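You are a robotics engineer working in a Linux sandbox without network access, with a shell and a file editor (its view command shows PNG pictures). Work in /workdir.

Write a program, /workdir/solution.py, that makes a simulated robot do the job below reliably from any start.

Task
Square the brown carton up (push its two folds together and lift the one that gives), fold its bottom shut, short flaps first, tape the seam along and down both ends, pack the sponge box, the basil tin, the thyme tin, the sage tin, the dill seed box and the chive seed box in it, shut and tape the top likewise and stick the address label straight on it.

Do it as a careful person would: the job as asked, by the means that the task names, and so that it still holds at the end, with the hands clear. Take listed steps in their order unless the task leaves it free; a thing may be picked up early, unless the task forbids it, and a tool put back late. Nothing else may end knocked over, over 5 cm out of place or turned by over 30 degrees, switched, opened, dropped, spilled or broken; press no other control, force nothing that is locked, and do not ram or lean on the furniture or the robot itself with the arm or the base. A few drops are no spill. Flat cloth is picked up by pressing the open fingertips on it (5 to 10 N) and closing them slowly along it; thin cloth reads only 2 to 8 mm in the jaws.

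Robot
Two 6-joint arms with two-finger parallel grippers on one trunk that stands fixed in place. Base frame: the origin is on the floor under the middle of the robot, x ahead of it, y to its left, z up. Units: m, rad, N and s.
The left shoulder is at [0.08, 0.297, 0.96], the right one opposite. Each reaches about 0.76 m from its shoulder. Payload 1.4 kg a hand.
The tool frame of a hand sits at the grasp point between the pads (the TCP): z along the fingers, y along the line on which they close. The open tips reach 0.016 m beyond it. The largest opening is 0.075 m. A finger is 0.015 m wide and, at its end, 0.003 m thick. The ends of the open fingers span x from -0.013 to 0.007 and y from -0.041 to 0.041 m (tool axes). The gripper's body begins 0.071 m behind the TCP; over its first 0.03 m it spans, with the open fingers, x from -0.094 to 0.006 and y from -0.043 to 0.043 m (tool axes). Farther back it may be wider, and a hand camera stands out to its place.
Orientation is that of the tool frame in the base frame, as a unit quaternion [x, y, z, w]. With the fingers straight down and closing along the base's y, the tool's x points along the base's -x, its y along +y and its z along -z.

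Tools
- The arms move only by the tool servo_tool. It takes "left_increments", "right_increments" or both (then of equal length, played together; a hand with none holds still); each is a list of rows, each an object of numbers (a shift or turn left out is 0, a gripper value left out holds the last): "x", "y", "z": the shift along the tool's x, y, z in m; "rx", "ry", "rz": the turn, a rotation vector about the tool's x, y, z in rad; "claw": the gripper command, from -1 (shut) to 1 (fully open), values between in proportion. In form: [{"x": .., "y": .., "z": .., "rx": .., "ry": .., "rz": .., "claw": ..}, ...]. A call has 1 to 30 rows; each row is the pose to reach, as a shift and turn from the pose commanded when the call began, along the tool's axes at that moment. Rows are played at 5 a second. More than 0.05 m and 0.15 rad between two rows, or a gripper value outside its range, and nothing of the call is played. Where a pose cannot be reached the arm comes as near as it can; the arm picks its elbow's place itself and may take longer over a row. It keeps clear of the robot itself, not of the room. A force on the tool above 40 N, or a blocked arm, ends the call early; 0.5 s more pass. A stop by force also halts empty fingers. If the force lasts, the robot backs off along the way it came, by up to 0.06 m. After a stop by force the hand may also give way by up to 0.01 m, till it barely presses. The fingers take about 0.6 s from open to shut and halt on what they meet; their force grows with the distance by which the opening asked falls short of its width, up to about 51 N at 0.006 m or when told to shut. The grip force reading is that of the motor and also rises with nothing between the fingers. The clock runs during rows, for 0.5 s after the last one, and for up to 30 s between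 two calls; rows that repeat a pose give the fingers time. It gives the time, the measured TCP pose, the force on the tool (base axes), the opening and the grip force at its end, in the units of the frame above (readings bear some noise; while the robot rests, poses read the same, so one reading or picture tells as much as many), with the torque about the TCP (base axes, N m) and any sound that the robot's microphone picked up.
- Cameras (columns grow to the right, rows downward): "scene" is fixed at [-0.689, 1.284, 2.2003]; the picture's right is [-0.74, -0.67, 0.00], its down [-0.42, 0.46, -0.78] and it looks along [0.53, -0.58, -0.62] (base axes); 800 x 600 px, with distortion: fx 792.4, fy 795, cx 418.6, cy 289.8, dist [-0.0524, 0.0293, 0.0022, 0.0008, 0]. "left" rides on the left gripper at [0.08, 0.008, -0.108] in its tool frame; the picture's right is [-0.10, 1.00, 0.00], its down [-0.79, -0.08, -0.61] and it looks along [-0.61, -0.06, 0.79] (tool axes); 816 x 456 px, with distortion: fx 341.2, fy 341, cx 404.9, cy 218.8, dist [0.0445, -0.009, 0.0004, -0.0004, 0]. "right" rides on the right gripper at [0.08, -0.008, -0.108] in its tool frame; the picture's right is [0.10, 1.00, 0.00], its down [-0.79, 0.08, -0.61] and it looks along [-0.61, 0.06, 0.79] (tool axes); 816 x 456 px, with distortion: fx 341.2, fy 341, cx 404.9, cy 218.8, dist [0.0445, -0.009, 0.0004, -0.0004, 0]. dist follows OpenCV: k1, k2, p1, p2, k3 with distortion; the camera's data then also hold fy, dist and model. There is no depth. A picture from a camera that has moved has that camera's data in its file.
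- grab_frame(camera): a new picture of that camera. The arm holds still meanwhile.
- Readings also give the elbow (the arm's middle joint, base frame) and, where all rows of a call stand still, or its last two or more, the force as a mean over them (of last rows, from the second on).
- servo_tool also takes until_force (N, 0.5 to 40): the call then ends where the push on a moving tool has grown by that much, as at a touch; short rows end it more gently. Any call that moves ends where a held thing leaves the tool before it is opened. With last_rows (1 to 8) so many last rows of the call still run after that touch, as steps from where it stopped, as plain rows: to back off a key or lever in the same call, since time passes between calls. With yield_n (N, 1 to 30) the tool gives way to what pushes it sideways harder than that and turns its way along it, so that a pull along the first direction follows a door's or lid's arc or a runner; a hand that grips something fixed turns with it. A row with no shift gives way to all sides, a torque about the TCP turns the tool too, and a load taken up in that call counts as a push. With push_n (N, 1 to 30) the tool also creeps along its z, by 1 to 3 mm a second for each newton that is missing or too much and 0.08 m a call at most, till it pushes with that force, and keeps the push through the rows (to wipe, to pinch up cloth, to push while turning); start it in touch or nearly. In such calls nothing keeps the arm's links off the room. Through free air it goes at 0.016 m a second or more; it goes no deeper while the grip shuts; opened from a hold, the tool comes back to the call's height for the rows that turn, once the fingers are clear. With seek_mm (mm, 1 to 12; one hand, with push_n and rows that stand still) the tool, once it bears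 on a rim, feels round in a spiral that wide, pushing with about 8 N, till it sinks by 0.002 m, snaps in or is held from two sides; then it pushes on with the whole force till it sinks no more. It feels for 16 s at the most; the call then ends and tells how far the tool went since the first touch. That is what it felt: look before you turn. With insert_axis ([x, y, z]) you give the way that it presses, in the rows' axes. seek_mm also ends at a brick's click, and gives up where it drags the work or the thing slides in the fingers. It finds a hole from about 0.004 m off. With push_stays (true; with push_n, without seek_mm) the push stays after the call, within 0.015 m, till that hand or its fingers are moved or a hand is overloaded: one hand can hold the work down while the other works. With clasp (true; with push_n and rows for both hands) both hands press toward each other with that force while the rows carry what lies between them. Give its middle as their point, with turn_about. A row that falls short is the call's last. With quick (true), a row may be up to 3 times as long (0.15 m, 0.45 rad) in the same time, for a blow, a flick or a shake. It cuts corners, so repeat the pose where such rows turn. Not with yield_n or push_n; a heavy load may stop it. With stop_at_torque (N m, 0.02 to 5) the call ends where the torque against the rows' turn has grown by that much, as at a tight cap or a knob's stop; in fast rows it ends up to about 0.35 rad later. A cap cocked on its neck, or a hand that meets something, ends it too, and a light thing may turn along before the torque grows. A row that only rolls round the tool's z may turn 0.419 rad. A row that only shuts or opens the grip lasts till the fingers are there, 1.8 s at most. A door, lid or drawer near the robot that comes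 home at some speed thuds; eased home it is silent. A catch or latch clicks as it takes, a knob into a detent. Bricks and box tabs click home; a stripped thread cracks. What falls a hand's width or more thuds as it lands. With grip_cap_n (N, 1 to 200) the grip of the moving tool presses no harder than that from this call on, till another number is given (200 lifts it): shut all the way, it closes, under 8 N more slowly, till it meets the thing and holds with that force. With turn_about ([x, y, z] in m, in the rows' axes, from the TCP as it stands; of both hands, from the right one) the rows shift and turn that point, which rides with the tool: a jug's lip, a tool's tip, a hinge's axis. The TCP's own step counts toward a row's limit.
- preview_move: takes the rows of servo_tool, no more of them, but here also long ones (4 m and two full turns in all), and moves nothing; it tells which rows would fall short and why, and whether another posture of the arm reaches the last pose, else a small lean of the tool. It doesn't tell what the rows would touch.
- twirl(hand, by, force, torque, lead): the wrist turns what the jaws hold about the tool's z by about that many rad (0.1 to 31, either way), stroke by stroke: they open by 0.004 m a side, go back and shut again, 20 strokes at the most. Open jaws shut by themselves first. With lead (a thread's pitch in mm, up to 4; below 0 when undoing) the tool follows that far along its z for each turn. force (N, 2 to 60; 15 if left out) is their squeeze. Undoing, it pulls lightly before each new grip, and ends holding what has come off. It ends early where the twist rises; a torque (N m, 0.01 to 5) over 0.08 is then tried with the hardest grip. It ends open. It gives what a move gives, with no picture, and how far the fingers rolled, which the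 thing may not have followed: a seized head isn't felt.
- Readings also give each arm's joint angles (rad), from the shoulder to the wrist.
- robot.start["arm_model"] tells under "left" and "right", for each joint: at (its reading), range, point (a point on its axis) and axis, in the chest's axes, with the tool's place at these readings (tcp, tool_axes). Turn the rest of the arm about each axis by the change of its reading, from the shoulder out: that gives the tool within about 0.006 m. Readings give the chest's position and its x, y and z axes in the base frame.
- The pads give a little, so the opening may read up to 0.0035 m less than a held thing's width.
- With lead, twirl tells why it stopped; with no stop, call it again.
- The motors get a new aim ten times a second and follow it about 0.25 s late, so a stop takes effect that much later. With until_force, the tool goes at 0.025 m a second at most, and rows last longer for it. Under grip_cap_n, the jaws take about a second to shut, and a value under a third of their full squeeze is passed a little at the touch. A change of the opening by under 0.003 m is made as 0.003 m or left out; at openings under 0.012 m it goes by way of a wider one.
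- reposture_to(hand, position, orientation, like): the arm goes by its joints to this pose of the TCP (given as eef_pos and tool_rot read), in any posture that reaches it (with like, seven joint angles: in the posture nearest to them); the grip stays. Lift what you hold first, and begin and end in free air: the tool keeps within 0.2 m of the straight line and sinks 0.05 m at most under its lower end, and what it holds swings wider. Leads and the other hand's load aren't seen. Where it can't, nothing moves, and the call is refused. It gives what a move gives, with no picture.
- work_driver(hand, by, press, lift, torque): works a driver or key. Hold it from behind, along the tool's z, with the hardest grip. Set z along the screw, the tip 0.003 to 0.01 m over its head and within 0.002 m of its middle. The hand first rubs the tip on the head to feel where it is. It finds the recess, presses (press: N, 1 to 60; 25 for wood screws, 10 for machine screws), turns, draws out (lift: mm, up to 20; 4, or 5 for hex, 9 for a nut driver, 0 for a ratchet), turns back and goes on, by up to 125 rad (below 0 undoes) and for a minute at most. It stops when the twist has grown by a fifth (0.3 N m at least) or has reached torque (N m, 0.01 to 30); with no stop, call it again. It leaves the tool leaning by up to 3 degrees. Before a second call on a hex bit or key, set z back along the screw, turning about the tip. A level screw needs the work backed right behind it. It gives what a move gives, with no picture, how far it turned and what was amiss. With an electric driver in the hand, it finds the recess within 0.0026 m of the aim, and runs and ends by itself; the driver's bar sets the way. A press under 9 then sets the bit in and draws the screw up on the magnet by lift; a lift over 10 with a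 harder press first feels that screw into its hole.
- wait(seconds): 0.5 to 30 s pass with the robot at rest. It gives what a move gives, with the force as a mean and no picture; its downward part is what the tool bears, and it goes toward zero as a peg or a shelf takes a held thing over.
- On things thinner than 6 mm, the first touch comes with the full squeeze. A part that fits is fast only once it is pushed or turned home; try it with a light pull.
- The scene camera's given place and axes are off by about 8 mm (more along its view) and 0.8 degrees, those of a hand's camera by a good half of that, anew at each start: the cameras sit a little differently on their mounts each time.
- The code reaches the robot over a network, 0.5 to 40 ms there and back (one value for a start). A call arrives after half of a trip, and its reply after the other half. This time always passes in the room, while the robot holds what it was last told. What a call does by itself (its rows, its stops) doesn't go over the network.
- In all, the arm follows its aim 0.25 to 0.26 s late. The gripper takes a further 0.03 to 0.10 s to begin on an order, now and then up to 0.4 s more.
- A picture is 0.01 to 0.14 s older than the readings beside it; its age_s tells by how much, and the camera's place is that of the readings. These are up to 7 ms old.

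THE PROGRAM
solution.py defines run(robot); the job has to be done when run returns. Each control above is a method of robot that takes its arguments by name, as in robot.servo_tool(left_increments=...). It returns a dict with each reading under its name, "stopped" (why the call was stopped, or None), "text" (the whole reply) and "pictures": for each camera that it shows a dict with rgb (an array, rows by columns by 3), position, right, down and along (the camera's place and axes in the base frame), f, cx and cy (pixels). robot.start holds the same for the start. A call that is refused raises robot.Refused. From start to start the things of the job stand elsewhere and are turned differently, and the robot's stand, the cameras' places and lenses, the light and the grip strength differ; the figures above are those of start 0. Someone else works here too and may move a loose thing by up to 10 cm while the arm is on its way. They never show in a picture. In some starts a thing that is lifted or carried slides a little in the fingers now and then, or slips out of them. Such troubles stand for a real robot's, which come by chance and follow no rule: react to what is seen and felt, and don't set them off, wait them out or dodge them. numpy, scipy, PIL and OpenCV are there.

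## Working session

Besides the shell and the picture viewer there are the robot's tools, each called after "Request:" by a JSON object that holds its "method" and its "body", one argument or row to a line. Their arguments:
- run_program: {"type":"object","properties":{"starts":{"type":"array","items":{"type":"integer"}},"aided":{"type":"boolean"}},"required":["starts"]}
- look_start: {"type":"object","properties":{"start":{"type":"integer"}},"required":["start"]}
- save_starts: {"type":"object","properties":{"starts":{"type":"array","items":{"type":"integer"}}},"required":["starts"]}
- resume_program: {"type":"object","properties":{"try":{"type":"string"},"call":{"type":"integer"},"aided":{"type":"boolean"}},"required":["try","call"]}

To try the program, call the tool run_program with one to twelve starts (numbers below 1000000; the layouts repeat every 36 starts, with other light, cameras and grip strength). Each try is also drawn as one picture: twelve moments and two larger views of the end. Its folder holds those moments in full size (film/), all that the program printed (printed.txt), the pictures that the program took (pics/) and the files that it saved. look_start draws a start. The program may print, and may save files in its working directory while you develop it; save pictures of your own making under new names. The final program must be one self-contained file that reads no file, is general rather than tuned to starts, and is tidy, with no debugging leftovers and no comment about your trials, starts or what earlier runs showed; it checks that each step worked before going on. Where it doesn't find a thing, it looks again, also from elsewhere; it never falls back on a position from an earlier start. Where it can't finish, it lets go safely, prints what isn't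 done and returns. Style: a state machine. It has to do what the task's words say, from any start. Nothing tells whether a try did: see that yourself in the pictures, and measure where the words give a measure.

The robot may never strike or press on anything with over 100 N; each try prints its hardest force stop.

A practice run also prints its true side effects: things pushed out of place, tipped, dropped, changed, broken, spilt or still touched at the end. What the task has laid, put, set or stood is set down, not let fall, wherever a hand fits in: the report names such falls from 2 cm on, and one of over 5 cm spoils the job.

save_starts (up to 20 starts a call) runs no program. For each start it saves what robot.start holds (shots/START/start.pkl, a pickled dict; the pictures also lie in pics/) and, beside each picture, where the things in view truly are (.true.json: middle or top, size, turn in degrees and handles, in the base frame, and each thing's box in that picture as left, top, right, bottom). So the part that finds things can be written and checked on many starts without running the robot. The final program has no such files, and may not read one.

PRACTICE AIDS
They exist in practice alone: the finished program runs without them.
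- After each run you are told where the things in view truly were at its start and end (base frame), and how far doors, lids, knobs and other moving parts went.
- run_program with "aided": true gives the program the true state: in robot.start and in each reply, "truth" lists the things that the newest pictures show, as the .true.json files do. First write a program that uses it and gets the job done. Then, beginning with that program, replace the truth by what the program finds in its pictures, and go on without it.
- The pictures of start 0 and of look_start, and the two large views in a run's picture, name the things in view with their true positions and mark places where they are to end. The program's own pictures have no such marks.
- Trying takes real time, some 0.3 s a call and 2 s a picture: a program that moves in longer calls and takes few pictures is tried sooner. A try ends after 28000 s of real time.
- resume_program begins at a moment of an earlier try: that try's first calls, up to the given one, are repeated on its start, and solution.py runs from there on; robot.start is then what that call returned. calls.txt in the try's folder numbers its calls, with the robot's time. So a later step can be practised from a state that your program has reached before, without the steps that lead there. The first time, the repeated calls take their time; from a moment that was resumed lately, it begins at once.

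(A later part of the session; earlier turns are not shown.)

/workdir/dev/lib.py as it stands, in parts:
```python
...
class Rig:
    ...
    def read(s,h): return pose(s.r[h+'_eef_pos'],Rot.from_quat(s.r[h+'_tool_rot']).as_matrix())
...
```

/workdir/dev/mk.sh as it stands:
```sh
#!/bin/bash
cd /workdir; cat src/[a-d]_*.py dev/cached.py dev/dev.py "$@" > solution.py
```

```bash
cd /workdir; cat dev2/over.py dev2/data.py dev2/x2.py dev2/mk.sh dev2/py dev2/fk.sh dev2/lg.sh
```

```text
# ---- development overlay
import pickle,glob,time,os,sys,traceback
np.set_printoptions(precision=4, suppress=True, linewidth=200)
V=vec; SH=-1
class DevRig(Rig):
    keep=False
    def __init__(s,robot):
        s.truth={}; s.fresh={}; s.n=0; s.marks=[]; s.verbose=False; Rig.__init__(s,robot); s.note(robot.start); s.fake=type(robot).__name__=='Fake'
    def note(s,r):
        for t in r.get('truth') or []:
            s.truth[t['name']]=t
    def play(s,rows,*a,**k):
        where=[f for f in traceback.extract_stack() if f.name not in ('play','move','follow','work','travel','reach','grip')][-1]
        m={h:min(s.margin(h,r[h]) for r in rows[::3]+rows[-1:]) for h in rows[0]}
        for h in m:
            if m[h]<-0.03 and s.fake: print('  limit',h,round(m[h],2),where.name,where.lineno)
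        if s.fake:
            for h in rows[0]:
                g=min((s.gap(h,r[h]) for r in rows[::2]+rows[-1:]),key=lambda x:x[1])
                if g[1]<2: print('  gap',h,g,where.name,where.lineno)
        try: Rig.play(s,rows,*a,**k)
        finally:
            s.note(s.reply); log(s,where)
        if 'left the tool' in (s.reply['stopped'] or ''): print('[slip',round(s.reply['clock']),where.name,end='] ')
        if s.reply.get('sound'): print('[sound',round(s.reply['clock']),s.reply['sound'],where.name,end='] ')
    def grip(s,h,opening,**k):
        Rig.grip(s,h,opening,**k); f=sys._getframe(1)
        if s.fake and opening==0 and f.f_code.co_name in ('take_gun','pick'):
            s.robot.w[h]=f.f_locals['ware'].size[1] if 'ware' in f.f_locals else 0.022; s.reply=s.robot.rep()
    def pic(s,c,tag=''):
        r=s.robot.grab_frame(camera=c); s.note(r); p=r['pictures'][c]
        if c in HANDS:
            C=s.at(c)@camera_mount(c,s.errors[c]); p=dict(p,position=C[:3,3],right=C[:3,0],down=C[:3,1],along=C[:3,2])
        p['hands']={h:(s.at(h),s.width(h)) for h in HANDS}; p['truth']=r.get('truth'); p['cam']=c; p['tag']=str(tag); s.n+=1; s.fresh={t['name']:t for t in r.get('truth') or []}
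        s.keep and pickle.dump(p,open('shot%02d.pkl'%s.n,'wb')); return p
    def picture(s,h):
        if s.fake: return dict(rgb=np.zeros((4,4,3),np.uint8),f=341,fy=341,cx=400,cy=220,dist=[0]*5)
        r=s.robot.grab_frame(camera=h); s.note(r); s.fresh={t['name']:t for t in r.get('truth') or []}; return r['pictures'][h]
    def gap(s,h,T,ignore=('carton','table','tray','gun','board')):
        sp=s.shape(h,inverse(h,T)[0]); d={n:s.gaps(sp,[b]).min() for n,b in s.obstacles.items() if not n.startswith(ignore) and not n.endswith(('tin','box'))}
        n=min(d,key=d.get); return n,round(d[n]*1e3)
def brief(truth):
    d={x['name']:x for x in truth or []}
    o=' '.join(n.replace('brown carton ','').replace(' flap','').replace(' bottom','B').replace(' top','T').replace(' wall','W').replace('front','f').replace('back','b').replace('left','l').replace('right','r')+'%.0f'%x['now'] for n,x in sorted(d.items()) if 'now' in x)
    for n in ('brown carton','green tape gun','address label'):
        c=d.get(n)
        if c: o+=f" |{n.split()[-1]} {c['centre']} {c['yaw']:.0f} {c['tilt']}"
    return o
def log(g,where):
    with open('log.txt','a') as f:
        r=g.reply; f.write(f"{r['clock']:.1f} {where.name}:{where.lineno} {brief(r.get('truth'))} "+' '.join(f"{h[0]}{(apply(g.at(h),FINGERTIP)*1e3).round().astype(int).tolist()}F{np.round(g.force(h)).astype(int).tolist()}w{g.width(h)*1e3:.0f}" for h in HANDS)+(' STOP '+r['stopped'] if r['stopped'] else '')+''.join(re.findall(r'out of reach.*',r['text']))+'\n')
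def lookat(h,eye,target,roll):
    f=unit(V(*target)-V(*eye)); return pose(eye,axes(f,np.cross(Z+1e-3*X,f))@Rz(roll))@inv(camera_mount(h))
def peek(g,h,eye,target,tag=''):
    other=g.standing(OTHER[h]); best=[]
    for a in np.arange(0,6.28,0.2):
        T=lookat(h,eye,target,a)@camera_mount(h)@pose(R=Rx(-0.3))@inv(camera_mount(h)); q,m=inverse(h,T)
        best.append((min(m-0.08,0)*3+min(g.clearance(h,q,other=other),0.04)*10-0.02*norm(q-inverse(h,g.aim[h])[0]),a,T))
    sc,a,T=max(best,key=lambda x:x[0]); g.travel(h,T); return g.pic(h,tag)
def frozen(v): return dict(png=cv2.imencode('.png',v.rgb)[1],hand=v.hand,q=v.q,opening=v.opening,other_arm=v.other_arm,lens=v.lens,dist=v.dist,pose=v.pose)
def plain(c): return c and (c.place,c.lie.name,c.opening,c.flaps)
def record(eyes,kind,views,**k):
    g=eyes.rig
    if g.fake: return
    eyes.count=getattr(eyes,'count',0)+1; b=eyes.bench
    pickle.dump(dict(kind=kind,clock=g.reply['clock'],views=[frozen(v) for v in views],truth=g.truth,fresh=list(getattr(g,'fresh',{})),carton=plain(b.carton),gun=b.gun,station=b.station,at={h:g.at(h) for h in HANDS},errors=g.errors,**k),open('look%03d_%s.pkl'%(eyes.count,kind),'wb'))
class TruthEyes(Eyes):
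    def round_carton(s,c):
        lo,hi=c.bounds; return s.look(apply(c.place,(lo+hi)/2),0.36,{h:(135+SIDE[h]*0.5*deg(yaw_of(c.place)),45) for h in HANDS})
    def find_label(s):
        L=s.bench.station@LABEL_ON_FEEDER
        if getattr(s,'stuck',0): return s.find_carton() and None
        v=s.look(L[:3,3],0.22,{RIGHT:(190,60)}); record(s,'label',v); s.stuck=1; return L
    def find_hanging_label(s,B):
        v=[s.snap(h) for h in HANDS]; record(s,'hanging',v,B=B); return pose()
    def fresh(s,name):
        if name not in s.rig.fresh: s.rig.pic('scene',name)
        return s.rig.truth.get(name)
    def find_carton(s,*guesses):
        old=(guesses or [s.bench.carton])[0]
        s.bench.set_carton(old); views=s.round_carton(old)
        if s.rig.fake: s.bench.set_carton(old); print(' at',old.lie.name,old.place[:2,3].round(3),deg(yaw_of(old.place)).round()); return old
        s.fresh('brown carton'); t=s.rig.truth; c=t['brown carton']; now=lambda n,d=0: rad(t['brown carton '+n]['now']) if 'brown carton '+n in s.rig.fresh else d
        z,tilt=c['centre'][2],c['tilt']; opening=now('left wall',now('right wall',np.pi-now('back wall',np.pi-old.opening))); yaw=wrap(rad(c['yaw']+90),np.pi); P=standing_at(*c['centre'][:2],yaw)
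        if tilt<20: new=Carton(P,Lie.TUBE,opening)
        elif tilt>160: new=Carton(P@pose((0,SH*0.0762*np.cos(opening),0)),Lie.ON_SIDE,opening)
        elif z>0.83: new=Carton(P@pose((0.0762,SH*0.0762*np.cos(opening),0)),Lie.BOTTOM_UP,opening,V(*[now(n+' bottom flap',d) for n,d in zip(('back','left','front','right'),old.flaps)]))
        else: new=Carton(P@pose((-0.0762,SH*0.0762*np.cos(opening),0)),Lie.UPRIGHT,opening,V(*[now(n+' top flap',d) for n,d in zip(('front','left','back','right'),old.flaps)]))
        if 0: print('  centre check',(apply(inv(new.place),(V(*c['centre'])+t['brown carton back wall']['centre'])/2)*1e3).round()[:2])
        g=s.rig; g.verbose and print(' seen',new.lie.name,new.place[:2,3].round(3),deg(yaw_of(new.place)).round(),'off',(apply(inv(old.place),new.place[:3,3])*1e3).round()[:2],'open',deg(opening).round(),deg(new.flaps).round())
        s.bench.set_carton(new); record(s,'carton',views,guesses=[plain(c) for c in guesses or [old]]); return new
    def confirm_carton(s,hands): record(s,'confirm',[s.snap(h) for h in hands])
    def find_gun(s):
        if not s.rig.fake:
            v=[s.snap(RIGHT)]; t=s.fresh('green tape gun'); record(s,'gun',v)
            if t:
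                G=standing_at(*t['centre'][:2],rad(t['yaw']),GUN_HEIGHT); 0 and print(' gun off',(apply(inv(s.bench.gun),G[:3,3])*1e3).round(),round(deg(apart(G,s.bench.gun)[1])),t['tilt']); s.bench.set_gun(G)
        return s.bench.gun
    def find_hold(s,H):
        if s.rig.fake: return H
        v=[s.snap(h) for h in HANDS]; t=s.fresh('green tape gun'); T=s.rig.at(RIGHT); record(s,'hold',v,hold=H)
        def res(x):
            G=T@inv(H)@pose((x[0],0,x[1]),Ry(x[2])); return np.r_[G[:3,3]-t['centre'],apply(G,(-0.093,-0.017,0))-t['handles'][0],0.06*(np.arccos(G[2,2])-rad(t['tilt']))]
        r=least_squares(res,np.zeros(3)); x=r.x; 0 and print('  hold',(x*(1e3,1e3,57.3)).round(1),'res',(r.fun*1e3).round(1))
        return H if norm(r.fun)>0.02 else inv(pose((x[0],0,x[1]),Ry(x[2])))@H
    def find_ware(s,ware):
        if not s.rig.fake:
            v=[s.snap(LEFT)]; t=s.fresh(ware.name); record(s,'ware',v,ware=ware.name,guess=s.bench.wares[ware.name]); s.bench.set_ware(ware,standing_at(*t['centre'][:2],rad(t['yaw']+90*(ware.name[0]=='c')),t['centre'][2]))
        return s.bench.wares[ware.name]
def furnish(job,start):
    sys.path.insert(0,'/workdir/dev'); from lay import layout
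    d=layout(start); b=job.bench; p=pickle.load(open('/workdir/dev/posters.pkl','rb'))[start]; b.set_poster(standing_at(*p))
    L=d.get('address label',dict(centre=[0.45,-0.5],yaw=-90)); b.set_station(standing_at(*L['centre'][:2],rad(L['yaw']+90),GUN_HEIGHT)@pose((0.005,0.137,0))); b.set_gun(b.station)
    W=[w for w in WARES if w.name in d]; A=V(*[w.on_tray for w in W]); P=V(*[d[w.name]['centre'][:2] for w in W]); a,q=A-A.mean(0),P-P.mean(0); yaw=np.arctan2((a[:,0]*q[:,1]-a[:,1]*q[:,0]).sum(),(a*q).sum())
    T=standing_at(*P.mean(0),yaw)@pose((*-A.mean(0),0)); b.set_tray(T)
    for w in WARES: t=d.get(w.name); b.set_ware(w,standing_at(*t['centre'][:2],rad(t['yaw']+90*(w.name[0]=='c')),t['centre'][2]) if t else T@pose((*w.on_tray,0.009+w.size[2]/2)))
    c=d.get('brown carton',dict(centre={5:[0.5,0.19],17:[0.42,0.06]}.get(start),yaw=-90)); b.set_carton(Carton(standing_at(*c['centre'][:2],rad(c['yaw']+90))))
    lo,hi=b.carton.bounds; b.stands_on_table(b.carton.place@pose((lo+hi)/2),(hi-lo)/2)
def begin(robot,start=13):
    g=DevRig(robot); b=Bench(g); job=Job(g,b,TruthEyes(g,b)); job.state=State.SQUARE
    if g.fake: job.break_open=lambda C:0
    if robot.start['clock']==0:
        t0=time.process_time()
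        if g.fake: globals().update(find_tracks=lambda v:0,adjust=lambda v,t:(np.zeros((2,15)),0,0))
        table,views,marks=job.eyes.calibrate(); record(job.eyes,'survey',table+views,marks=marks); b.forget('unseen'); print('calibrated',round(g.reply['clock']),'cpu',round(time.process_time()-t0),'marks',np.shape(marks))
        if not g.fake: pickle.dump(g.errors,open(f'/workdir/dev2/err{start}.pkl','wb'))
    elif os.path.exists(f'/workdir/dev2/err{start}.pkl'): e=pickle.load(open(f'/workdir/dev2/err{start}.pkl','rb')); g.calibrate([e[h] for h in HANDS])
    else: g.calibrate(np.array(ERR[start]))
    furnish(job,start)
    g.fake and print('  park',apply(inv(b.station),apply(job.parking,(0.04,0.012,0)))[0].round(3),round(deg(yaw_of(inv(b.station)@job.parking))))
    if robot.start['clock']>0:
        for f in sorted(glob.glob(f'/workdir/runs/*_start{start}/marks.pkl'),reverse=True):
            m=[x for x in pickle.load(open(f,'rb')) if abs(x['clock']-robot.start['clock'])<2.5 and np.allclose(x['pos'],robot.start['right_eef_pos'],atol=1e-2)]
            if m:
                m=min(m,key=lambda x:abs(x['clock']-robot.start['clock'])); g.aim={h:g.true(h,m['told'][h]) for h in HANDS}; g.truth={**m['truth'],**g.truth}; print(' resumed',f[14:17],m['tag']); g.loads=m['loads']
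                if 'carton' in m:
                    b.set_carton(Carton(m['carton'][0],Lie[m['carton'][1]],*m['carton'][2:])); b.set_gun(m['gun']); job.hold=m['hold']; job.packed=[w for w in WARES if w.name in m['packed']]; job.state=State[m['state']]
                    for w in job.packed: b.forget(w.name)
                break
        else:
            f=sorted(glob.glob(f'/workdir/runs/*_start{start}/marks.pkl'))[-1]; m=[x for x in pickle.load(open(f,'rb')) if x['clock']<robot.start['clock']][-1]; g.truth={**m['truth'],**g.truth}
            b.set_carton(Carton(m['carton'][0],Lie[m['carton'][1]],*m['carton'][2:])); b.set_gun(m['gun']); job.packed=[w for w in WARES if w.name in m['packed']]; job.state=State[m['state']]
            for w in job.packed: b.forget(w.name)
            print('no mark',robot.start['clock'],robot.start['right_eef_pos'],glob.glob(f'/workdir/runs/*_start{start}/marks.pkl')[:0])
    return job
def mark(job,tag):
    g=job.rig; c=job.bench.carton
    g.marks.append(pickle.loads(pickle.dumps(dict(tag=tag,clock=g.reply['clock'],pos=g.reply['right_eef_pos'],told={h:g.told(h,g.aim[h]) for h in HANDS},truth=g.truth,loads=g.loads,carton=(c.place,c.lie.name,c.opening,c.flaps),gun=job.bench.gun,hold=job.hold,packed=[w.name for w in job.packed],state=job.state.name)))); pickle.dump(g.marks,open('marks.pkl','wb')); print(tag,round(g.reply['clock']),end='; ',flush=True)
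def drive(job,until,repeats=2):
    last=None; n=0
    for k in range(99):
        if job.state is not last: mark(job,job.state.name+str(k)); last=job.state; n=0
        n+=1
        if job.state in until or n>repeats+{State.PACK:6,State.TURN:2,State.FOLD_SHORT:2}.get(job.state,1): return
        try: job.state=getattr(job,job.state.name.lower())()
        except Trouble as e:
            f=traceback.extract_tb(e.__traceback__); print('TROUBLE',round(job.rig.reply['clock']),e,[(x.name,x.lineno) for x in f[1:-2]]); job.recover(e); n-=0.5
def which(robot):
    if robot.start['clock']>0: return int(open('/workdir/dev2/start').read())
    for k in range(20):
        if np.allclose(pickle.load(open(f'/workdir/shots/{k}/start.pkl','rb'))['right_eef_pos'],robot.start['right_eef_pos'],atol=1e-3): return k
"""offline access to recorded looks"""
import sys,glob,pickle,os,importlib,time
os.environ.setdefault('OMP_NUM_THREADS','1'); os.environ.setdefault('OPENBLAS_NUM_THREADS','1')
sys.path.insert(0,'/workdir'); sys.path.insert(0,'/workdir/dev')
src=''.join(open(f).read() for f in sorted(glob.glob('/workdir/src/[a-z]_*.py')))
open('/tmp/srcall.py','w').write(src); exec(compile(src,'/tmp/srcall.py','exec'),globals())
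np.set_printoptions(precision=4,suppress=True,linewidth=200)
def thaw(d):
    v=View(dict(rgb=cv2.imdecode(d['png'],1),f=d['lens'][0,0],fy=d['lens'][1,1],cx=d['lens'][0,2],cy=d['lens'][1,2],dist=d['dist']),d['hand'],d['q'],np.zeros(15),d['opening'],d['other_arm']); v.pose=d['pose']; return v
def files(run,kind='*'): return sorted(glob.glob(f'/workdir/runs/{run}*/look*_{kind}.pkl'))
def load(f):
    d=pickle.load(open(f,'rb')); d['views']=[thaw(v) for v in d['views']]; d['name']=f.split('/')[-2].replace('start','')+':'+f.split('look')[-1][:3]; return d
def carton_of(c): return Carton(c[0],Lie[c[1]],c[2],c[3])
def bright(im,g=0.7): return (255*(im/255.)**g).astype('uint8')
def show(ims,cols=2,scale=1.0):
    ims=[cv2.resize(i,None,fx=scale,fy=scale,interpolation=cv2.INTER_AREA) for i in ims]; h=max(i.shape[0] for i in ims); w=max(i.shape[1] for i in ims); cols=min(cols,len(ims))
    W=np.zeros((h*((len(ims)+cols-1)//cols),w*cols,3),'uint8')
    for k,i in enumerate(ims): W[k//cols*h:k//cols*h+i.shape[0],k%cols*w:k%cols*w+i.shape[1]]=i if i.ndim==3 else i[...,None]
    cv2.imwrite('/tmp/m.png',W[...,::-1])
def ortho(v,z=TABLE,x=(0.15,0.85),y=(-0.8,0.75),res=0.002):
    xs=np.arange(x[1],x[0],-res); ys=np.arange(y[1],y[0],-res); P=np.stack([*np.meshgrid(xs,ys,indexing='ij'),np.full((len(xs),len(ys)),z)],-1)
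    return cv2.remap(v.rgb,v.project(P).astype('float32'),None,cv2.INTER_LINEAR)
def start_of(d): return int(d['name'].split('_')[1].split(':')[0])
def station_of(start):
    from lay import layout
    L=layout(start)['address label']; return standing_at(*L['centre'][:2],rad(L['yaw']+90),GUN_HEIGHT)@pose((0.005,0.137,0))
def cvals(c): return np.r_[c.place[:2,3],yaw_of(c.place),c.opening,c.flaps]
def overlay(fit,k,edges=False,crop=True,zoom=1):
    v=fit.views[k]; im=bright(v.rgb).copy(); im[~v.free]//=2
    if edges: im[v.edge_distance.min(0)==0]=(0,0,255)
    px,n,b,l=in_picture(v,fit.points[:,fit.seen[k]]); ev=lookup(v.evidence(1.3),b,px); ok=lookup(v.free[None],0,px)
    im=cv2.resize(im,None,fx=zoom,fy=zoom,interpolation=cv2.INTER_CUBIC)
    for p,e in zip(px[ok],ev[ok]): cv2.circle(im,tuple((((p+.5)*zoom-.5)*8).round().astype(int)),8,(0,255,0) if e>30 else (255,0,0),-1,cv2.LINE_AA,3)
    if crop and ok.any():
        lo=np.maximum(px[ok].min(0)*zoom-15,0).astype(int); hi=(px[ok].max(0)*zoom+15).astype(int); im=im[lo[1]:hi[1],lo[0]:hi[0]]
    return np.ascontiguousarray(im)
SIZES=np.r_[0.01,0.01,0.05,0.03,[0.1]*4]
def run(robot):
    job=begin(robot,which(robot)); drive(job,[State.DONE],repeats=3)
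    for h in HANDS: job.rig.travel(h,REST[h])
#!/bin/bash
cd /workdir; cat src/[a-z]_*.py dev/cached.py dev2/over.py "$@" > solution.py
#!/bin/bash
rm -f /tmp/m.png; export OMP_NUM_THREADS=1 OPENBLAS_NUM_THREADS=1; PYTHONPATH=/workdir/dev2:$PYTHONPATH exec python "$@"
#!/bin/bash
cd /workdir; export OMP_NUM_THREADS=1 OPENBLAS_NUM_THREADS=1; mkdir -p /tmp/fk
echo "$@" | tr ' ' '\n' | xargs -P2 -I{} sh -c 'python dev/fake.py {} 0 > /tmp/fk/{}.txt 2>&1'
for k in "$@"; do echo -n "== $k $(grep -o "DONE[0-9]* [0-9]*" /tmp/fk/$k.txt | tail -1) "; sed "s,[A-Z_]*[0-9]\+ [0-9]\+; ,,g" /tmp/fk/$k.txt | grep -v "^ at\|MARK\|^clock\|^calib\|'feeder'.*label" | awk '{c[$0]++; if(c[$0]==1) print}' | head -8 | tr '\n' ';' | cut -c1-420; echo; done | grep -v '^$'
#!/bin/bash
# dev2/lg.sh RUNDIRPREFIX [from] [to] : compact log
cat /workdir/runs/$1*/log.txt | awk -v a=${2:-0} -v b=${3:-1e9} '$1>=a && $1<=b' | sed 's/|label \[[^]]*\] -\?[0-9]* [0-9]* //; s/ [a-z][BT]-\?[01]\b//g; s/, /,/g; s/|carton /|c/; s/|gun /|g/' | cut -c1-230
```

```bash
cd /workdir; dev2/mk.sh dev2/x2.py; python -c "import ast;ast.parse(open('solution.py').read())"; dev2/fk.sh 3 16; df -h /workdir | tail -1; du -sh runs
```

```text
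== 3 DONE30 1167   park -0.12 50;
== 16 DONE30 1185   park -0.12 70;
/dev/vda        252G  3.8G   78G   5% /
2.2G	runs
```

Request:
{"method": "run_program", "body": {
  "starts": [3,16,19,18],
  "aided": true
}}

```text
start 3: the program ran to its end; ended at 1572 s after 627 calls; force stops 0; side effects: none; picture: runs/088_start3/film.png
truly, at the start (base frame, m): brown carton middle [0.525, 0.048, 0.742], turned -98.0 degrees; sponge box middle [0.591, 0.283, 0.77], turned 180.0 degrees; brown carton inside top [0.481, 0.054, 0.818], turned -98.0 degrees; basil tin middle [0.502, 0.458, 0.765], turned 169.0 degrees; thyme tin middle [0.498, 0.37, 0.765], turned 177.0 degrees; sage tin middle [0.494, 0.282, 0.765], turned -175.0 degrees; dill seed box middle [0.599, 0.455, 0.761], turned 175.0 degrees; chive seed box middle [0.596, 0.373, 0.761], turned 177.0 degrees; address label middle [0.5, -0.455, 0.824], turned -86.0 degrees; brown carton back bottom flap middle [0.418, -0.089, 0.751], turned to 0.0 degrees (shut 90.0, open 0.0); brown carton right bottom flap middle [0.417, -0.124, 0.744], turned to -0.0 degrees (shut 90.0, open 0.0); brown carton front bottom flap middle [0.437, 0.06, 0.742], turned to 0.0 degrees (shut 90.0, open 0.0); brown carton left bottom flap middle [0.446, 0.094, 0.748], turned to 0.0 degrees (shut 90.0, open 0.0); brown carton back wall middle [0.506, -0.1, 0.751], turned to 178.0 degrees (shut 90.0, open 0.0); brown carton left wall middle [0.53, 0.083, 0.748], turned to 2.0 degrees (shut 90.0, open 0.0); brown carton back top flap middle [0.594, -0.112, 0.751], turned to 0.0 degrees (shut 90.0, open 0.0)
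truly, at the end (base frame, m): brown carton middle [0.427, -0.013, 0.792], turned -87.0 degrees; sponge box middle [0.312, -0.011, 0.767], turned 96.0 degrees; address label middle [0.5, -0.455, 0.824], turned -86.0 degrees; green tape gun middle [0.457, -0.348, 0.778], turned 6.0 degrees; brown carton right wall middle [0.356, -0.128, 0.792], turned to 91.2 degrees (shut 90.0, open 0.0); brown carton right top flap middle [0.355, -0.09, 0.839], turned to 89.8 degrees (shut 90.0, open 0.0); tape board middle [0.5, -0.387, 0.744], turned -86.0 degrees; label feeder middle [0.526, -0.453, 0.786], turned -86.0 degrees; brown carton back top flap middle [0.311, -0.017, 0.843], turned to 90.0 degrees (shut 90.0, open 0.0); brown carton front top flap middle [0.389, -0.015, 0.843], turned to 90.1 degrees (shut 90.0, open 0.0); brown carton back wall middle [0.273, -0.019, 0.792], turned to 88.8 degrees (shut 90.0, open 0.0); goods board middle [0.548, 0.368, 0.744], turned 177.0 degrees; brown carton left top flap middle [0.345, 0.058, 0.837], turned to 93.0 degrees (shut 90.0, open 0.0); brown carton left wall middle [0.343, 0.096, 0.792], turned to 91.2 degrees (shut 90.0, open 0.0)
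truly, parts that move: brown carton back bottom flap turns from 90 (shut) to 0 (open) degrees: 0 at the start, -1.8 to 90.4 on the way, 90 at the end; brown carton right bottom flap turns from 90 (shut) to 0 (open) degrees: -0 at the start, -0 to 151 on the way, 89.7 at the end; brown carton front bottom flap turns from 90 (shut) to 0 (open) degrees: 0 at the start, -1.5 to 90.4 on the way, 90 at the end; brown carton left bottom flap turns from 90 (shut) to 0 (open) degrees: 0 at the start, 0 to 147.8 on the way, 89.7 at the end; brown carton back wall turns from 90 (shut) to 0 (open) degrees: 178 at the start, 45 to 178 on the way, 88.8 at the end; brown carton left wall turns from 90 (shut) to 0 (open) degrees: 2 at the start, 2 to 92.4 on the way, 91.2 at the end; brown carton back top flap turns from 90 (shut) to 0 (open) degrees: 0 at the start, -3.9 to 90.4 on the way, 90 at the end; brown carton left top flap turns from 90 (shut) to 0 (open) degrees: 0 at the start, -3.8 to 155.2 on the way, 93 at the end
calibrated 156 cpu 98 marks (1488, 3)
SQUARE0 156; TROUBLE 219 the folds did not give [('square', 1449)]
STAND3 316; FOLD_SHORT5 359; FOLD_LONG7 425; TAPE9 490; TURN11 656; PACK14 758; FOLD_SHORT21 1097; FOLD_LONG26 1241; TAPE28 1306; RETURN_GUN30 1444; LABEL32 1464; DONE34 1564;

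start 16: the program ran to its end; ended at 1444 s after 588 calls; force stops 0; side effects: none; picture: runs/088_start16/film.png
truly, at the start (base frame, m): brown carton middle [0.443, 0.11, 0.742], turned -71.0 degrees; sponge box middle [0.38, 0.342, 0.77], turned 83.0 degrees; brown carton inside top [0.401, 0.095, 0.818], turned -71.0 degrees; basil tin middle [0.564, 0.41, 0.765], turned 73.0 degrees; thyme tin middle [0.477, 0.425, 0.765], turned 81.0 degrees; sage tin middle [0.39, 0.439, 0.765], turned 89.0 degrees; dill seed box middle [0.55, 0.314, 0.761], turned 78.0 degrees; chive seed box middle [0.469, 0.328, 0.761], turned 80.0 degrees; address label middle [0.505, -0.407, 0.824], turned -100.0 degrees; brown carton front bottom flap middle [0.359, 0.081, 0.742], turned to 0.0 degrees (shut 90.0, open 0.0); brown carton back bottom flap middle [0.407, -0.061, 0.751], turned to 0.0 degrees (shut 90.0, open 0.0); brown carton left bottom flap middle [0.351, 0.116, 0.748], turned to 0.0 degrees (shut 90.0, open 0.0); brown carton left wall middle [0.431, 0.143, 0.748], turned to 2.0 degrees (shut 90.0, open 0.0); brown carton back wall middle [0.491, -0.032, 0.751], turned to 178.0 degrees (shut 90.0, open 0.0); brown carton left top flap middle [0.512, 0.17, 0.748], turned to 0.0 degrees (shut 90.0, open 0.0); brown carton front top flap middle [0.527, 0.138, 0.742], turned to 0.0 degrees (shut 90.0, open 0.0)
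truly, at the end (base frame, m): brown carton middle [0.512, 0.039, 0.792], turned -75.0 degrees; address label middle [0.407, 0.002, 0.845], turned 14.0 degrees; label feeder middle [0.53, -0.411, 0.786], turned -100.0 degrees; tape board middle [0.522, -0.341, 0.744], turned -100.0 degrees; goods board middle [0.47, 0.412, 0.744], turned 69.0 degrees; green tape gun middle [0.537, -0.273, 0.778], turned -9.0 degrees; brown carton right wall middle [0.468, -0.092, 0.792], turned to 87.7 degrees (shut 90.0, open 0.0); brown carton right top flap middle [0.456, -0.056, 0.838], turned to 91.5 degrees (shut 90.0, open 0.0); brown carton back top flap middle [0.402, 0.002, 0.843], turned to 90.2 degrees (shut 90.0, open 0.0); brown carton back wall middle [0.365, -0.008, 0.792], turned to 92.3 degrees (shut 90.0, open 0.0); brown carton front top flap middle [0.475, 0.028, 0.843], turned to 90.3 degrees (shut 90.0, open 0.0); brown carton left wall middle [0.409, 0.123, 0.792], turned to 87.7 degrees (shut 90.0, open 0.0); brown carton back bottom flap middle [0.402, 0.002, 0.742], turned to 90.0 degrees (shut 90.0, open 0.0); brown carton left top flap middle [0.42, 0.087, 0.838], turned to 91.7 degrees (shut 90.0, open 0.0)
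truly, parts that move: brown carton front bottom flap turns from 90 (shut) to 0 (open) degrees: 0 at the start, -1.5 to 90.5 on the way, 90 at the end; brown carton back bottom flap turns from 90 (shut) to 0 (open) degrees: 0 at the start, -1.8 to 90.4 on the way, 90 at the end; brown carton left bottom flap turns from 90 (shut) to 0 (open) degrees: 0 at the start, 0 to 149.8 on the way, 89.7 at the end; brown carton left wall turns from 90 (shut) to 0 (open) degrees: 2 at the start, 2 to 87.8 on the way, 87.7 at the end; brown carton back wall turns from 90 (shut) to 0 (open) degrees: 178 at the start, 45 to 178 on the way, 92.3 at the end; brown carton left top flap turns from 90 (shut) to 0 (open) degrees: 0 at the start, -11.4 to 153.4 on the way, 91.7 at the end; brown carton front top flap turns from 90 (shut) to 0 (open) degrees: 0 at the start, -2 to 90.4 on the way, 90.3 at the end; brown carton back top flap turns from 90 (shut) to 0 (open) degrees: 0 at the start, 0 to 90.4 on the way, 90.2 at the end
calibrated 155 cpu 116 marks (1232, 3)
SQUARE0 155; STAND2 273; FOLD_SHORT4 315; FOLD_LONG6 375; TAPE8 440; TURN10 607; PACK13 713; FOLD_SHORT20 1067; FOLD_LONG22 1103; TAPE24 1165; RETURN_GUN26 1312; LABEL28 1333; DONE30 1436;

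start 19: the program ran to its end; ended at 675 s after 292 calls; force stops 0; side effects: none; picture: runs/088_start19/film.png
truly, at the start (base frame, m): brown carton middle [0.444, -0.004, 0.742], turned -94.0 degrees; sponge box middle [0.354, 0.265, 0.77], turned 99.0 degrees; brown carton inside top [0.399, -0.001, 0.818], turned -94.0 degrees; basil tin middle [0.513, 0.381, 0.765], turned 88.0 degrees; thyme tin middle [0.425, 0.371, 0.765], turned 96.0 degrees; sage tin middle [0.338, 0.361, 0.765], turned 104.0 degrees; dill seed box middle [0.525, 0.284, 0.761], turned 94.0 degrees; chive seed box middle [0.444, 0.275, 0.761], turned 96.0 degrees; address label middle [0.386, -0.524, 0.824], turned -99.0 degrees; brown carton front bottom flap middle [0.355, 0.002, 0.742], turned to 0.0 degrees (shut 90.0, open 0.0); brown carton left bottom flap middle [0.361, 0.037, 0.748], turned to 0.0 degrees (shut 90.0, open 0.0); brown carton back bottom flap middle [0.344, -0.147, 0.751], turned to 0.0 degrees (shut 90.0, open 0.0); goods board middle [0.431, 0.321, 0.744], turned 96.0 degrees; brown carton left wall middle [0.446, 0.031, 0.748], turned to 2.0 degrees (shut 90.0, open 0.0); brown carton back wall middle [0.433, -0.154, 0.751], turned to 178.0 degrees (shut 90.0, open 0.0); brown carton left top flap middle [0.531, 0.025, 0.748], turned to 0.0 degrees (shut 90.0, open 0.0)
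truly, at the end (base frame, m): brown carton middle [0.262, -0.169, 0.866], turned -55.0 degrees; sponge box middle [0.354, 0.265, 0.77], turned 99.0 degrees; brown carton inside top [0.325, -0.126, 0.911], turned -55.0 degrees; basil tin middle [0.513, 0.381, 0.765], turned 88.0 degrees; thyme tin middle [0.425, 0.371, 0.765], turned 96.0 degrees; dill seed box middle [0.525, 0.284, 0.761], turned 94.0 degrees; chive seed box middle [0.444, 0.275, 0.761], turned 96.0 degrees; address label middle [0.386, -0.524, 0.824], turned -99.0 degrees; brown carton right bottom flap middle [0.368, -0.187, 0.911], turned to 93.5 degrees (shut 90.0, open 0.0); brown carton right wall middle [0.389, -0.218, 0.866], turned to 89.3 degrees (shut 90.0, open 0.0); brown carton front bottom flap middle [0.264, -0.167, 0.955], turned to 4.9 degrees (shut 90.0, open 0.0); brown carton right top flap middle [0.388, -0.218, 0.782], turned to 1.1 degrees (shut 90.0, open 0.0); green tape gun middle [0.41, -0.389, 0.778], turned -9.0 degrees; brown carton back bottom flap middle [0.39, -0.082, 0.955], turned to -1.4 degrees (shut 90.0, open 0.0); brown carton front top flap middle [0.262, -0.169, 0.778], turned to 0.5 degrees (shut 90.0, open 0.0); brown carton left bottom flap middle [0.281, -0.063, 0.929], turned to 65.1 degrees (shut 90.0, open 0.0)
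truly, parts that move: brown carton front bottom flap turns from 90 (shut) to 0 (open) degrees: 0 at the start, -1.5 to 35.5 on the way, 4.9 at the end; brown carton left bottom flap turns from 90 (shut) to 0 (open) degrees: 0 at the start, 0 to 119.7 on the way, 65.1 at the end; brown carton back bottom flap turns from 90 (shut) to 0 (open) degrees: 0 at the start, -3.6 to 9.9 on the way, -1.4 at the end; brown carton left wall turns from 90 (shut) to 0 (open) degrees: 2 at the start, 2 to 90.9 on the way, 89.3 at the end; brown carton back wall turns from 90 (shut) to 0 (open) degrees: 178 at the start, 45 to 178 on the way, 90.7 at the end; brown carton left top flap turns from 90 (shut) to 0 (open) degrees: 0 at the start, 0 to 0 on the way, -0 at the end; brown carton back top flap turns from 90 (shut) to 0 (open) degrees: 0 at the start, 0 to 1.5 on the way, 1.5 at the end; brown carton front top flap turns from 90 (shut) to 0 (open) degrees: 0 at the start, 0 to 1.8 on the way, 0.5 at the end
calibrated 157 cpu 95 marks (1680, 3)
SQUARE0 157; STAND2 273; FOLD_SHORT4 319; TROUBLE 339 a pose was out of reach [('fold_short', 1545), ('work', 1338), ('move', 393)]
TROUBLE 385 a pose was out of reach [('fold_short', 1545), ('work', 1338), ('move', 393)]
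TROUBLE 431 a pose was out of reach [('fold_short', 1545), ('work', 1338), ('move', 393)]
TROUBLE 462 a pose was out of reach [('fold_short', 1545), ('work', 1338), ('move', 393)]
TROUBLE 496 stopped in row 17 (left hand): the arm was blocked (hand on something outside); the commanded pose is now the measured one [('fold_short', 1545), ('work', 1338), ('move', 393)]

start 18: the program ran to its end; ended at 490 s after 262 calls; force stops 1, the hardest at 40 N; side effects: none; picture: runs/088_start18/film.png
truly, at the start (base frame, m): brown carton middle [0.374, -0.009, 0.742], turned -89.0 degrees; sponge box middle [0.443, 0.404, 0.77], turned -9.0 degrees; brown carton inside top [0.329, -0.01, 0.818], turned -89.0 degrees; basil tin middle [0.504, 0.218, 0.765], turned -20.0 degrees; thyme tin middle [0.522, 0.304, 0.765], turned -12.0 degrees; sage tin middle [0.54, 0.39, 0.765], turned -4.0 degrees; dill seed box middle [0.409, 0.236, 0.761], turned -14.0 degrees; chive seed box middle [0.425, 0.316, 0.761], turned -12.0 degrees; address label middle [0.407, -0.489, 0.824], turned -81.0 degrees; brown carton front bottom flap middle [0.285, -0.011, 0.742], turned to 0.0 degrees (shut 90.0, open 0.0); brown carton left bottom flap middle [0.288, 0.024, 0.748], turned to 0.0 degrees (shut 90.0, open 0.0); brown carton back bottom flap middle [0.289, -0.161, 0.751], turned to 0.0 degrees (shut 90.0, open 0.0); brown carton left wall middle [0.373, 0.026, 0.748], turned to 2.0 degrees (shut 90.0, open 0.0); brown carton back wall middle [0.377, -0.159, 0.751], turned to 178.0 degrees (shut 90.0, open 0.0); brown carton left top flap middle [0.458, 0.028, 0.748], turned to 0.0 degrees (shut 90.0, open 0.0); brown carton front top flap middle [0.463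, -0.007, 0.742], turned to 0.0 degrees (shut 90.0, open 0.0)
truly, at the end (base frame, m): brown carton middle [0.391, 0.048, 0.742], turned -97.0 degrees; sponge box middle [0.443, 0.404, 0.77], turned -9.0 degrees; brown carton inside top [0.346, 0.053, 0.818], turned -97.0 degrees; basil tin middle [0.504, 0.218, 0.765], turned -20.0 degrees; thyme tin middle [0.522, 0.304, 0.765], turned -12.0 degrees; sage tin middle [0.54, 0.39, 0.765], turned -4.0 degrees; dill seed box middle [0.409, 0.236, 0.761], turned -14.0 degrees; chive seed box middle [0.425, 0.316, 0.761], turned -12.0 degrees; address label middle [0.407, -0.489, 0.824], turned -81.0 degrees; green tape gun middle [0.391, -0.353, 0.778], turned 9.0 degrees; tape board middle [0.402, -0.421, 0.744], turned -81.0 degrees; label feeder middle [0.433, -0.485, 0.786], turned -81.0 degrees; brown carton right wall middle [0.369, -0.136, 0.744], turned to 2.0 degrees (shut 90.0, open 0.0); brown carton right bottom flap middle [0.284, -0.125, 0.745], turned to 0.2 degrees (shut 90.0, open 0.0); brown carton right top flap middle [0.453, -0.146, 0.745], turned to 0.2 degrees (shut 90.0, open 0.0); brown carton back wall middle [0.373, -0.101, 0.751], turned to 178.0 degrees (shut 90.0, open 0.0)
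truly, parts that move: brown carton front bottom flap turns from 90 (shut) to 0 (open) degrees: 0 at the start, 0 to 0.1 on the way, 0.1 at the end; brown carton left bottom flap turns from 90 (shut) to 0 (open) degrees: 0 at the start, 0 to 0 on the way, 0 at the end; brown carton back bottom flap turns from 90 (shut) to 0 (open) degrees: 0 at the start, 0 to 0.2 on the way, 0.2 at the end; brown carton left wall turns from 90 (shut) to 0 (open) degrees: 2 at the start, 2 to 2 on the way, 2 at the end; brown carton back wall turns from 90 (shut) to 0 (open) degrees: 178 at the start, 178 to 178 on the way, 178 at the end; brown carton left top flap turns from 90 (shut) to 0 (open) degrees: 0 at the start, 0 to 0 on the way, 0 at the end; brown carton front top flap turns from 90 (shut) to 0 (open) degrees: 0 at the start, 0 to 0 on the way, -0 at the end; brown carton back top flap turns from 90 (shut) to 0 (open) degrees: 0 at the start, 0 to 0.2 on the way, 0.2 at the end
calibrated 154 cpu 94 marks (1615, 3)
SQUARE0 154; TROUBLE 206 stopped in row 8 (right hand): the force on the tool passed its limit at 40 N (the readings are from after the stop); the commanded pose is now the measured one [('square', 1448), ('drag', 1458), ('move', 393)]
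TROUBLE 272 the folds did not give [('square', 1449)]
TROUBLE 311 the folds did not give [('square', 1449)]
TROUBLE 350 the folds did not give [('square', 1449)]
TROUBLE 391 the folds did not give [('square', 1449)]
TROUBLE 427 stopped in row 6 (left hand): the arm was blocked (hand on something outside); the commanded pose is now the measured one [('square', 1449), ('open_up', 1473), ('break_open', 1494), ('work', 1338), ('move', 393)]
TROUBLE 468 the folds did not give [('square', 1449)]
```

```bash
cd /workdir; dev2/lg.sh 088_start18 160 320 | grep -v "look\|vantage" | cut -c1-200; grep -n "" solution.py | sed -n '1452,1500p' | cut -c1-60 | grep -n "self.work\|move\|reach" | head -30
```

```text
197.4 drag:1456 bW178 lW2 |c[0.374,-0.009,0.742] -89 0 l[364,20,791]F[-1,1,0]w0 r[271,-201,890]F[0,-2,-1]w75
201.7 drag:1456 bW178 lW2 |c[0.374,-0.009,0.742] -89 0 l[364,20,791]F[-2,2,2]w0 r[367,-189,790]F[-5,-1,2]w0
203.7 drag:1457 bW178 lW2 |c[0.374,-0.009,0.742] -89 0 l[362,25,748]F[0,1,10]w0 r[366,-191,751]F[-4,-2,15]w0
205.6 drag:1458 bW178 lW2 |c[0.379,0.007,0.746] -92 2 l[370,39,755]F[0,1,1]w0 r[362,-172,751]F[-2,0,2]w0 STOP stopped in row 8 (right hand): the force on the tool passed its limit at 40 N (the reading
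207.7 back_off:521 bW178 lW2 |c[0.379,0.007,0.746] -92 2 l[370,40,794]F[-2,1,-2]w0 r[362,-172,751]F[-2,-1,3]w0
209.8 back_off:521 bW178 lW2 |c[0.379,0.007,0.742] -92 0 l[370,39,794]F[2,-1,-2]w0 r[361,-171,789]F[0,1,-3]w0
227.7 drag:1456 bW178 lW2 |c[0.379,0.007,0.742] -92 0 l[371,35,791]F[-2,2,2]w0 r[270,-182,891]F[1,-1,-2]w75
232.3 drag:1456 bW178 lW2 |c[0.379,0.007,0.742] -92 0 l[371,35,791]F[-1,1,2]w0 r[363,-173,790]F[-5,-1,1]w0
234.3 drag:1457 bW178 lW2 |c[0.379,0.007,0.742] -92 0 l[367,41,748]F[-3,2,9]w0 r[362,-175,751]F[-3,-3,15]w0
237.1 drag:1458 bW178 lW2 |c[0.382,0.028,0.745] -96 2 l[371,64,753]F[2,-2,8]w0 r[349,-152,749]F[4,-10,21]w0
238.2 drag:1461 bW178 lW2 |c[0.383,0.031,0.742] -100 0 l[363,73,788]F[0,-1,-3]w0 r[327,-134,789]F[4,0,-1]w0
252.5 open_up:1468 lW2 rW2 |c[0.383,0.031,0.742] -100 0 l[394,150,792]F[-6,2,1]w0 r[269,-164,889]F[0,1,1]w75
258.4 open_up:1468 bW178 lW2 rW2 |c[0.383,0.031,0.742] -100 0 |g[0.391,-0.353,0.778] 9 0 l[395,150,792]F[-2,1,0]w0 r[328,-232,795]F[2,0,0]w0
260.2 open_up:1469 bW178 lW2 rW2 |c[0.383,0.031,0.742] -100 0 |g[0.391,-0.353,0.778] 9 0 l[393,152,741]F[0,0,2]w0 r[326,-233,745]F[0,0,1]w0
261.5 open_up:1470 bW178 lW2 rW2 |c[0.383,0.033,0.742] -99 0 l[391,142,740]F[-4,1,1]w0 r[328,-223,744]F[0,-1,1]w0
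262.9 open_up:1471 bW178 lW2 rW2 |c[0.384,0.034,0.742] -99 0 l[391,142,740]F[0,4,0]w0 r[330,-221,745]F[-5,-4,0]w0
266.2 break_open:1492 bW178 lW2 rW2 |c[0.387,0.035,0.745] -99 1 l[393,137,741]F[0,19,1]w0 r[334,-216,754]F[-2,-18,-2]w0
268.8 break_open:1494 bW178 lW2 rW2 |c[0.387,0.038,0.76] -99 10 l[393,140,741]F[6,17,0]w0 r[334,-208,806]F[-4,-21,-1]w0
271.9 break_open:1496 bW178 lW2 rW2 |c[0.385,0.034,0.742] -99 0 |g[0.391,-0.353,0.778] 9 0 l[393,152,740]F[4,-2,-2]w0 r[327,-232,744]F[-3,1,2]w0
273.3 back_off:521 bW178 lW2 rW2 |c[0.385,0.034,0.742] -99 0 |g[0.391,-0.353,0.778] 9 0 l[390,164,776]F[3,-2,-2]w0 r[327,-232,744]F[-1,0,2]w0
274.7 back_off:521 bW178 lW2 rW2 |c[0.385,0.034,0.742] -99 0 |g[0.391,-0.353,0.778] 9 0 l[390,164,815]F[1,-1,-2]w0 r[327,-232,744]F[-1,0,1]w0
276.0 back_off:521 bW178 lW2 rW2 |c[0.385,0.034,0.742] -99 0 |g[0.391,-0.353,0.778] 9 0 l[390,164,815]F[1,0,-3]w0 r[320,-238,782]F[0,1,-2]w0
292.5 open_up:1468 lW2 |c[0.385,0.034,0.742] -99 0 l[395,153,792]F[-4,2,1]w0 r[259,-147,892]F[0,0,1]w75
297.8 open_up:1468 bW178 lW2 |c[0.385,0.034,0.742] -99 0 |g[0.391,-0.353,0.778] 9 0 l[395,153,792]F[-2,1,1]w0 r[334,-230,795]F[2,1,1]w0
299.6 open_up:1469 bW178 lW2 rW2 |c[0.385,0.034,0.742] -99 0 |g[0.391,-0.353,0.778] 9 0 l[394,155,741]F[2,0,1]w0 r[333,-231,744]F[0,1,2]w0
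300.9 open_up:1470 bW178 lW2 rW2 |c[0.385,0.036,0.742] -99 0 l[391,146,740]F[0,2,0]w0 r[334,-221,744]F[-3,-1,1]w0
302.2 open_up:1471 bW178 lW2 rW2 |c[0.385,0.037,0.742] -99 0 l[392,145,740]F[-2,5,0]w0 r[336,-219,745]F[0,-5,-1]w0
305.8 break_open:1492 bW178 lW2 rW2 |c[0.387,0.039,0.745] -98 1 l[392,141,741]F[5,21,2]w0 r[341,-212,755]F[-5,-22,-2]w0
308.2 break_open:1494 bW178 lW2 rW2 |c[0.387,0.042,0.76] -99 10 l[393,144,741]F[2,18,-1]w0 r[340,-205,806]F[-3,-20,0]w0
311.3 break_open:1496 bW178 lW2 rW2 |c[0.385,0.038,0.742] -99 0 |g[0.391,-0.353,0.778] 9 0 l[393,155,740]F[-1,-1,0]w0 r[334,-229,744]F[2,0,-1]w0
312.7 back_off:521 bW178 lW2 rW2 |c[0.385,0.038,0.742] -99 0 |g[0.391,-0.353,0.778] 9 0 l[390,167,776]F[0,0,-2]w0 r[334,-229,744]F[1,0,-1]w0
314.1 back_off:521 bW178 lW2 rW2 |c[0.385,0.038,0.742] -99 0 |g[0.391,-0.353,0.778] 9 0 l[390,167,814]F[1,0,-3]w0 r[334,-229,744]F[1,0,-1]w0
315.4 back_off:521 bW178 lW2 rW2 |c[0.385,0.038,0.742] -99 0 |g[0.391,-0.353,0.778] 9 0 l[390,167,814]F[0,0,-1]w0 r[327,-234,781]F[0,1,-2]w0
316.8 back_off:521 bW178 lW2 rW2 |c[0.385,0.038,0.742] -99 0 |g[0.391,-0.353,0.778] 9 0 l[390,167,814]F[0,0,-2]w0 r[327,-234,820]F[0,0,-2]w0
5:1456:        self.reach(start, on_flat(0.05))
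6:1457:        self.work(start, on_flat(0.015), on_flat(0.009,
7:1458:        self.rig.move(*(self.commands(blend(start, goal
10:1461:        self.work(goal, on_flat(0.05))
17:1468:        self.reach(C, at_folds(start, gap=0.008, height
18:1469:        self.work(C, at_folds(start, gap=0.008), speed=
19:1470:        self.work(C, at_folds(start, gap=-0.003), speed
20:1471:        self.work(C, at_folds(start, 5), speed=0.03, dw
24:1475:        self.rig.move(*(self.commands(blend(C, goal, pa
30:1481:        self.work(goal, over(88, 3, 3), over(88, 3, 10)
31:1482:        self.work(goal, *({LEFT: at_folds(0, gap=gap, h
32:1483:        self.work(goal, over(100, 2, 9), over(112, 1, 7
33:1484:        self.work(goal, *(over(angle, gap=0.003) for an
41:1492:        self.work(C, at_folds(rad(3), 12), at_folds(rad
43:1494:        self.work(C, *(at_folds(rad(angle), self.squeez
45:1496:            self.work(C, at_folds(rad(14), 12), at_fold
```

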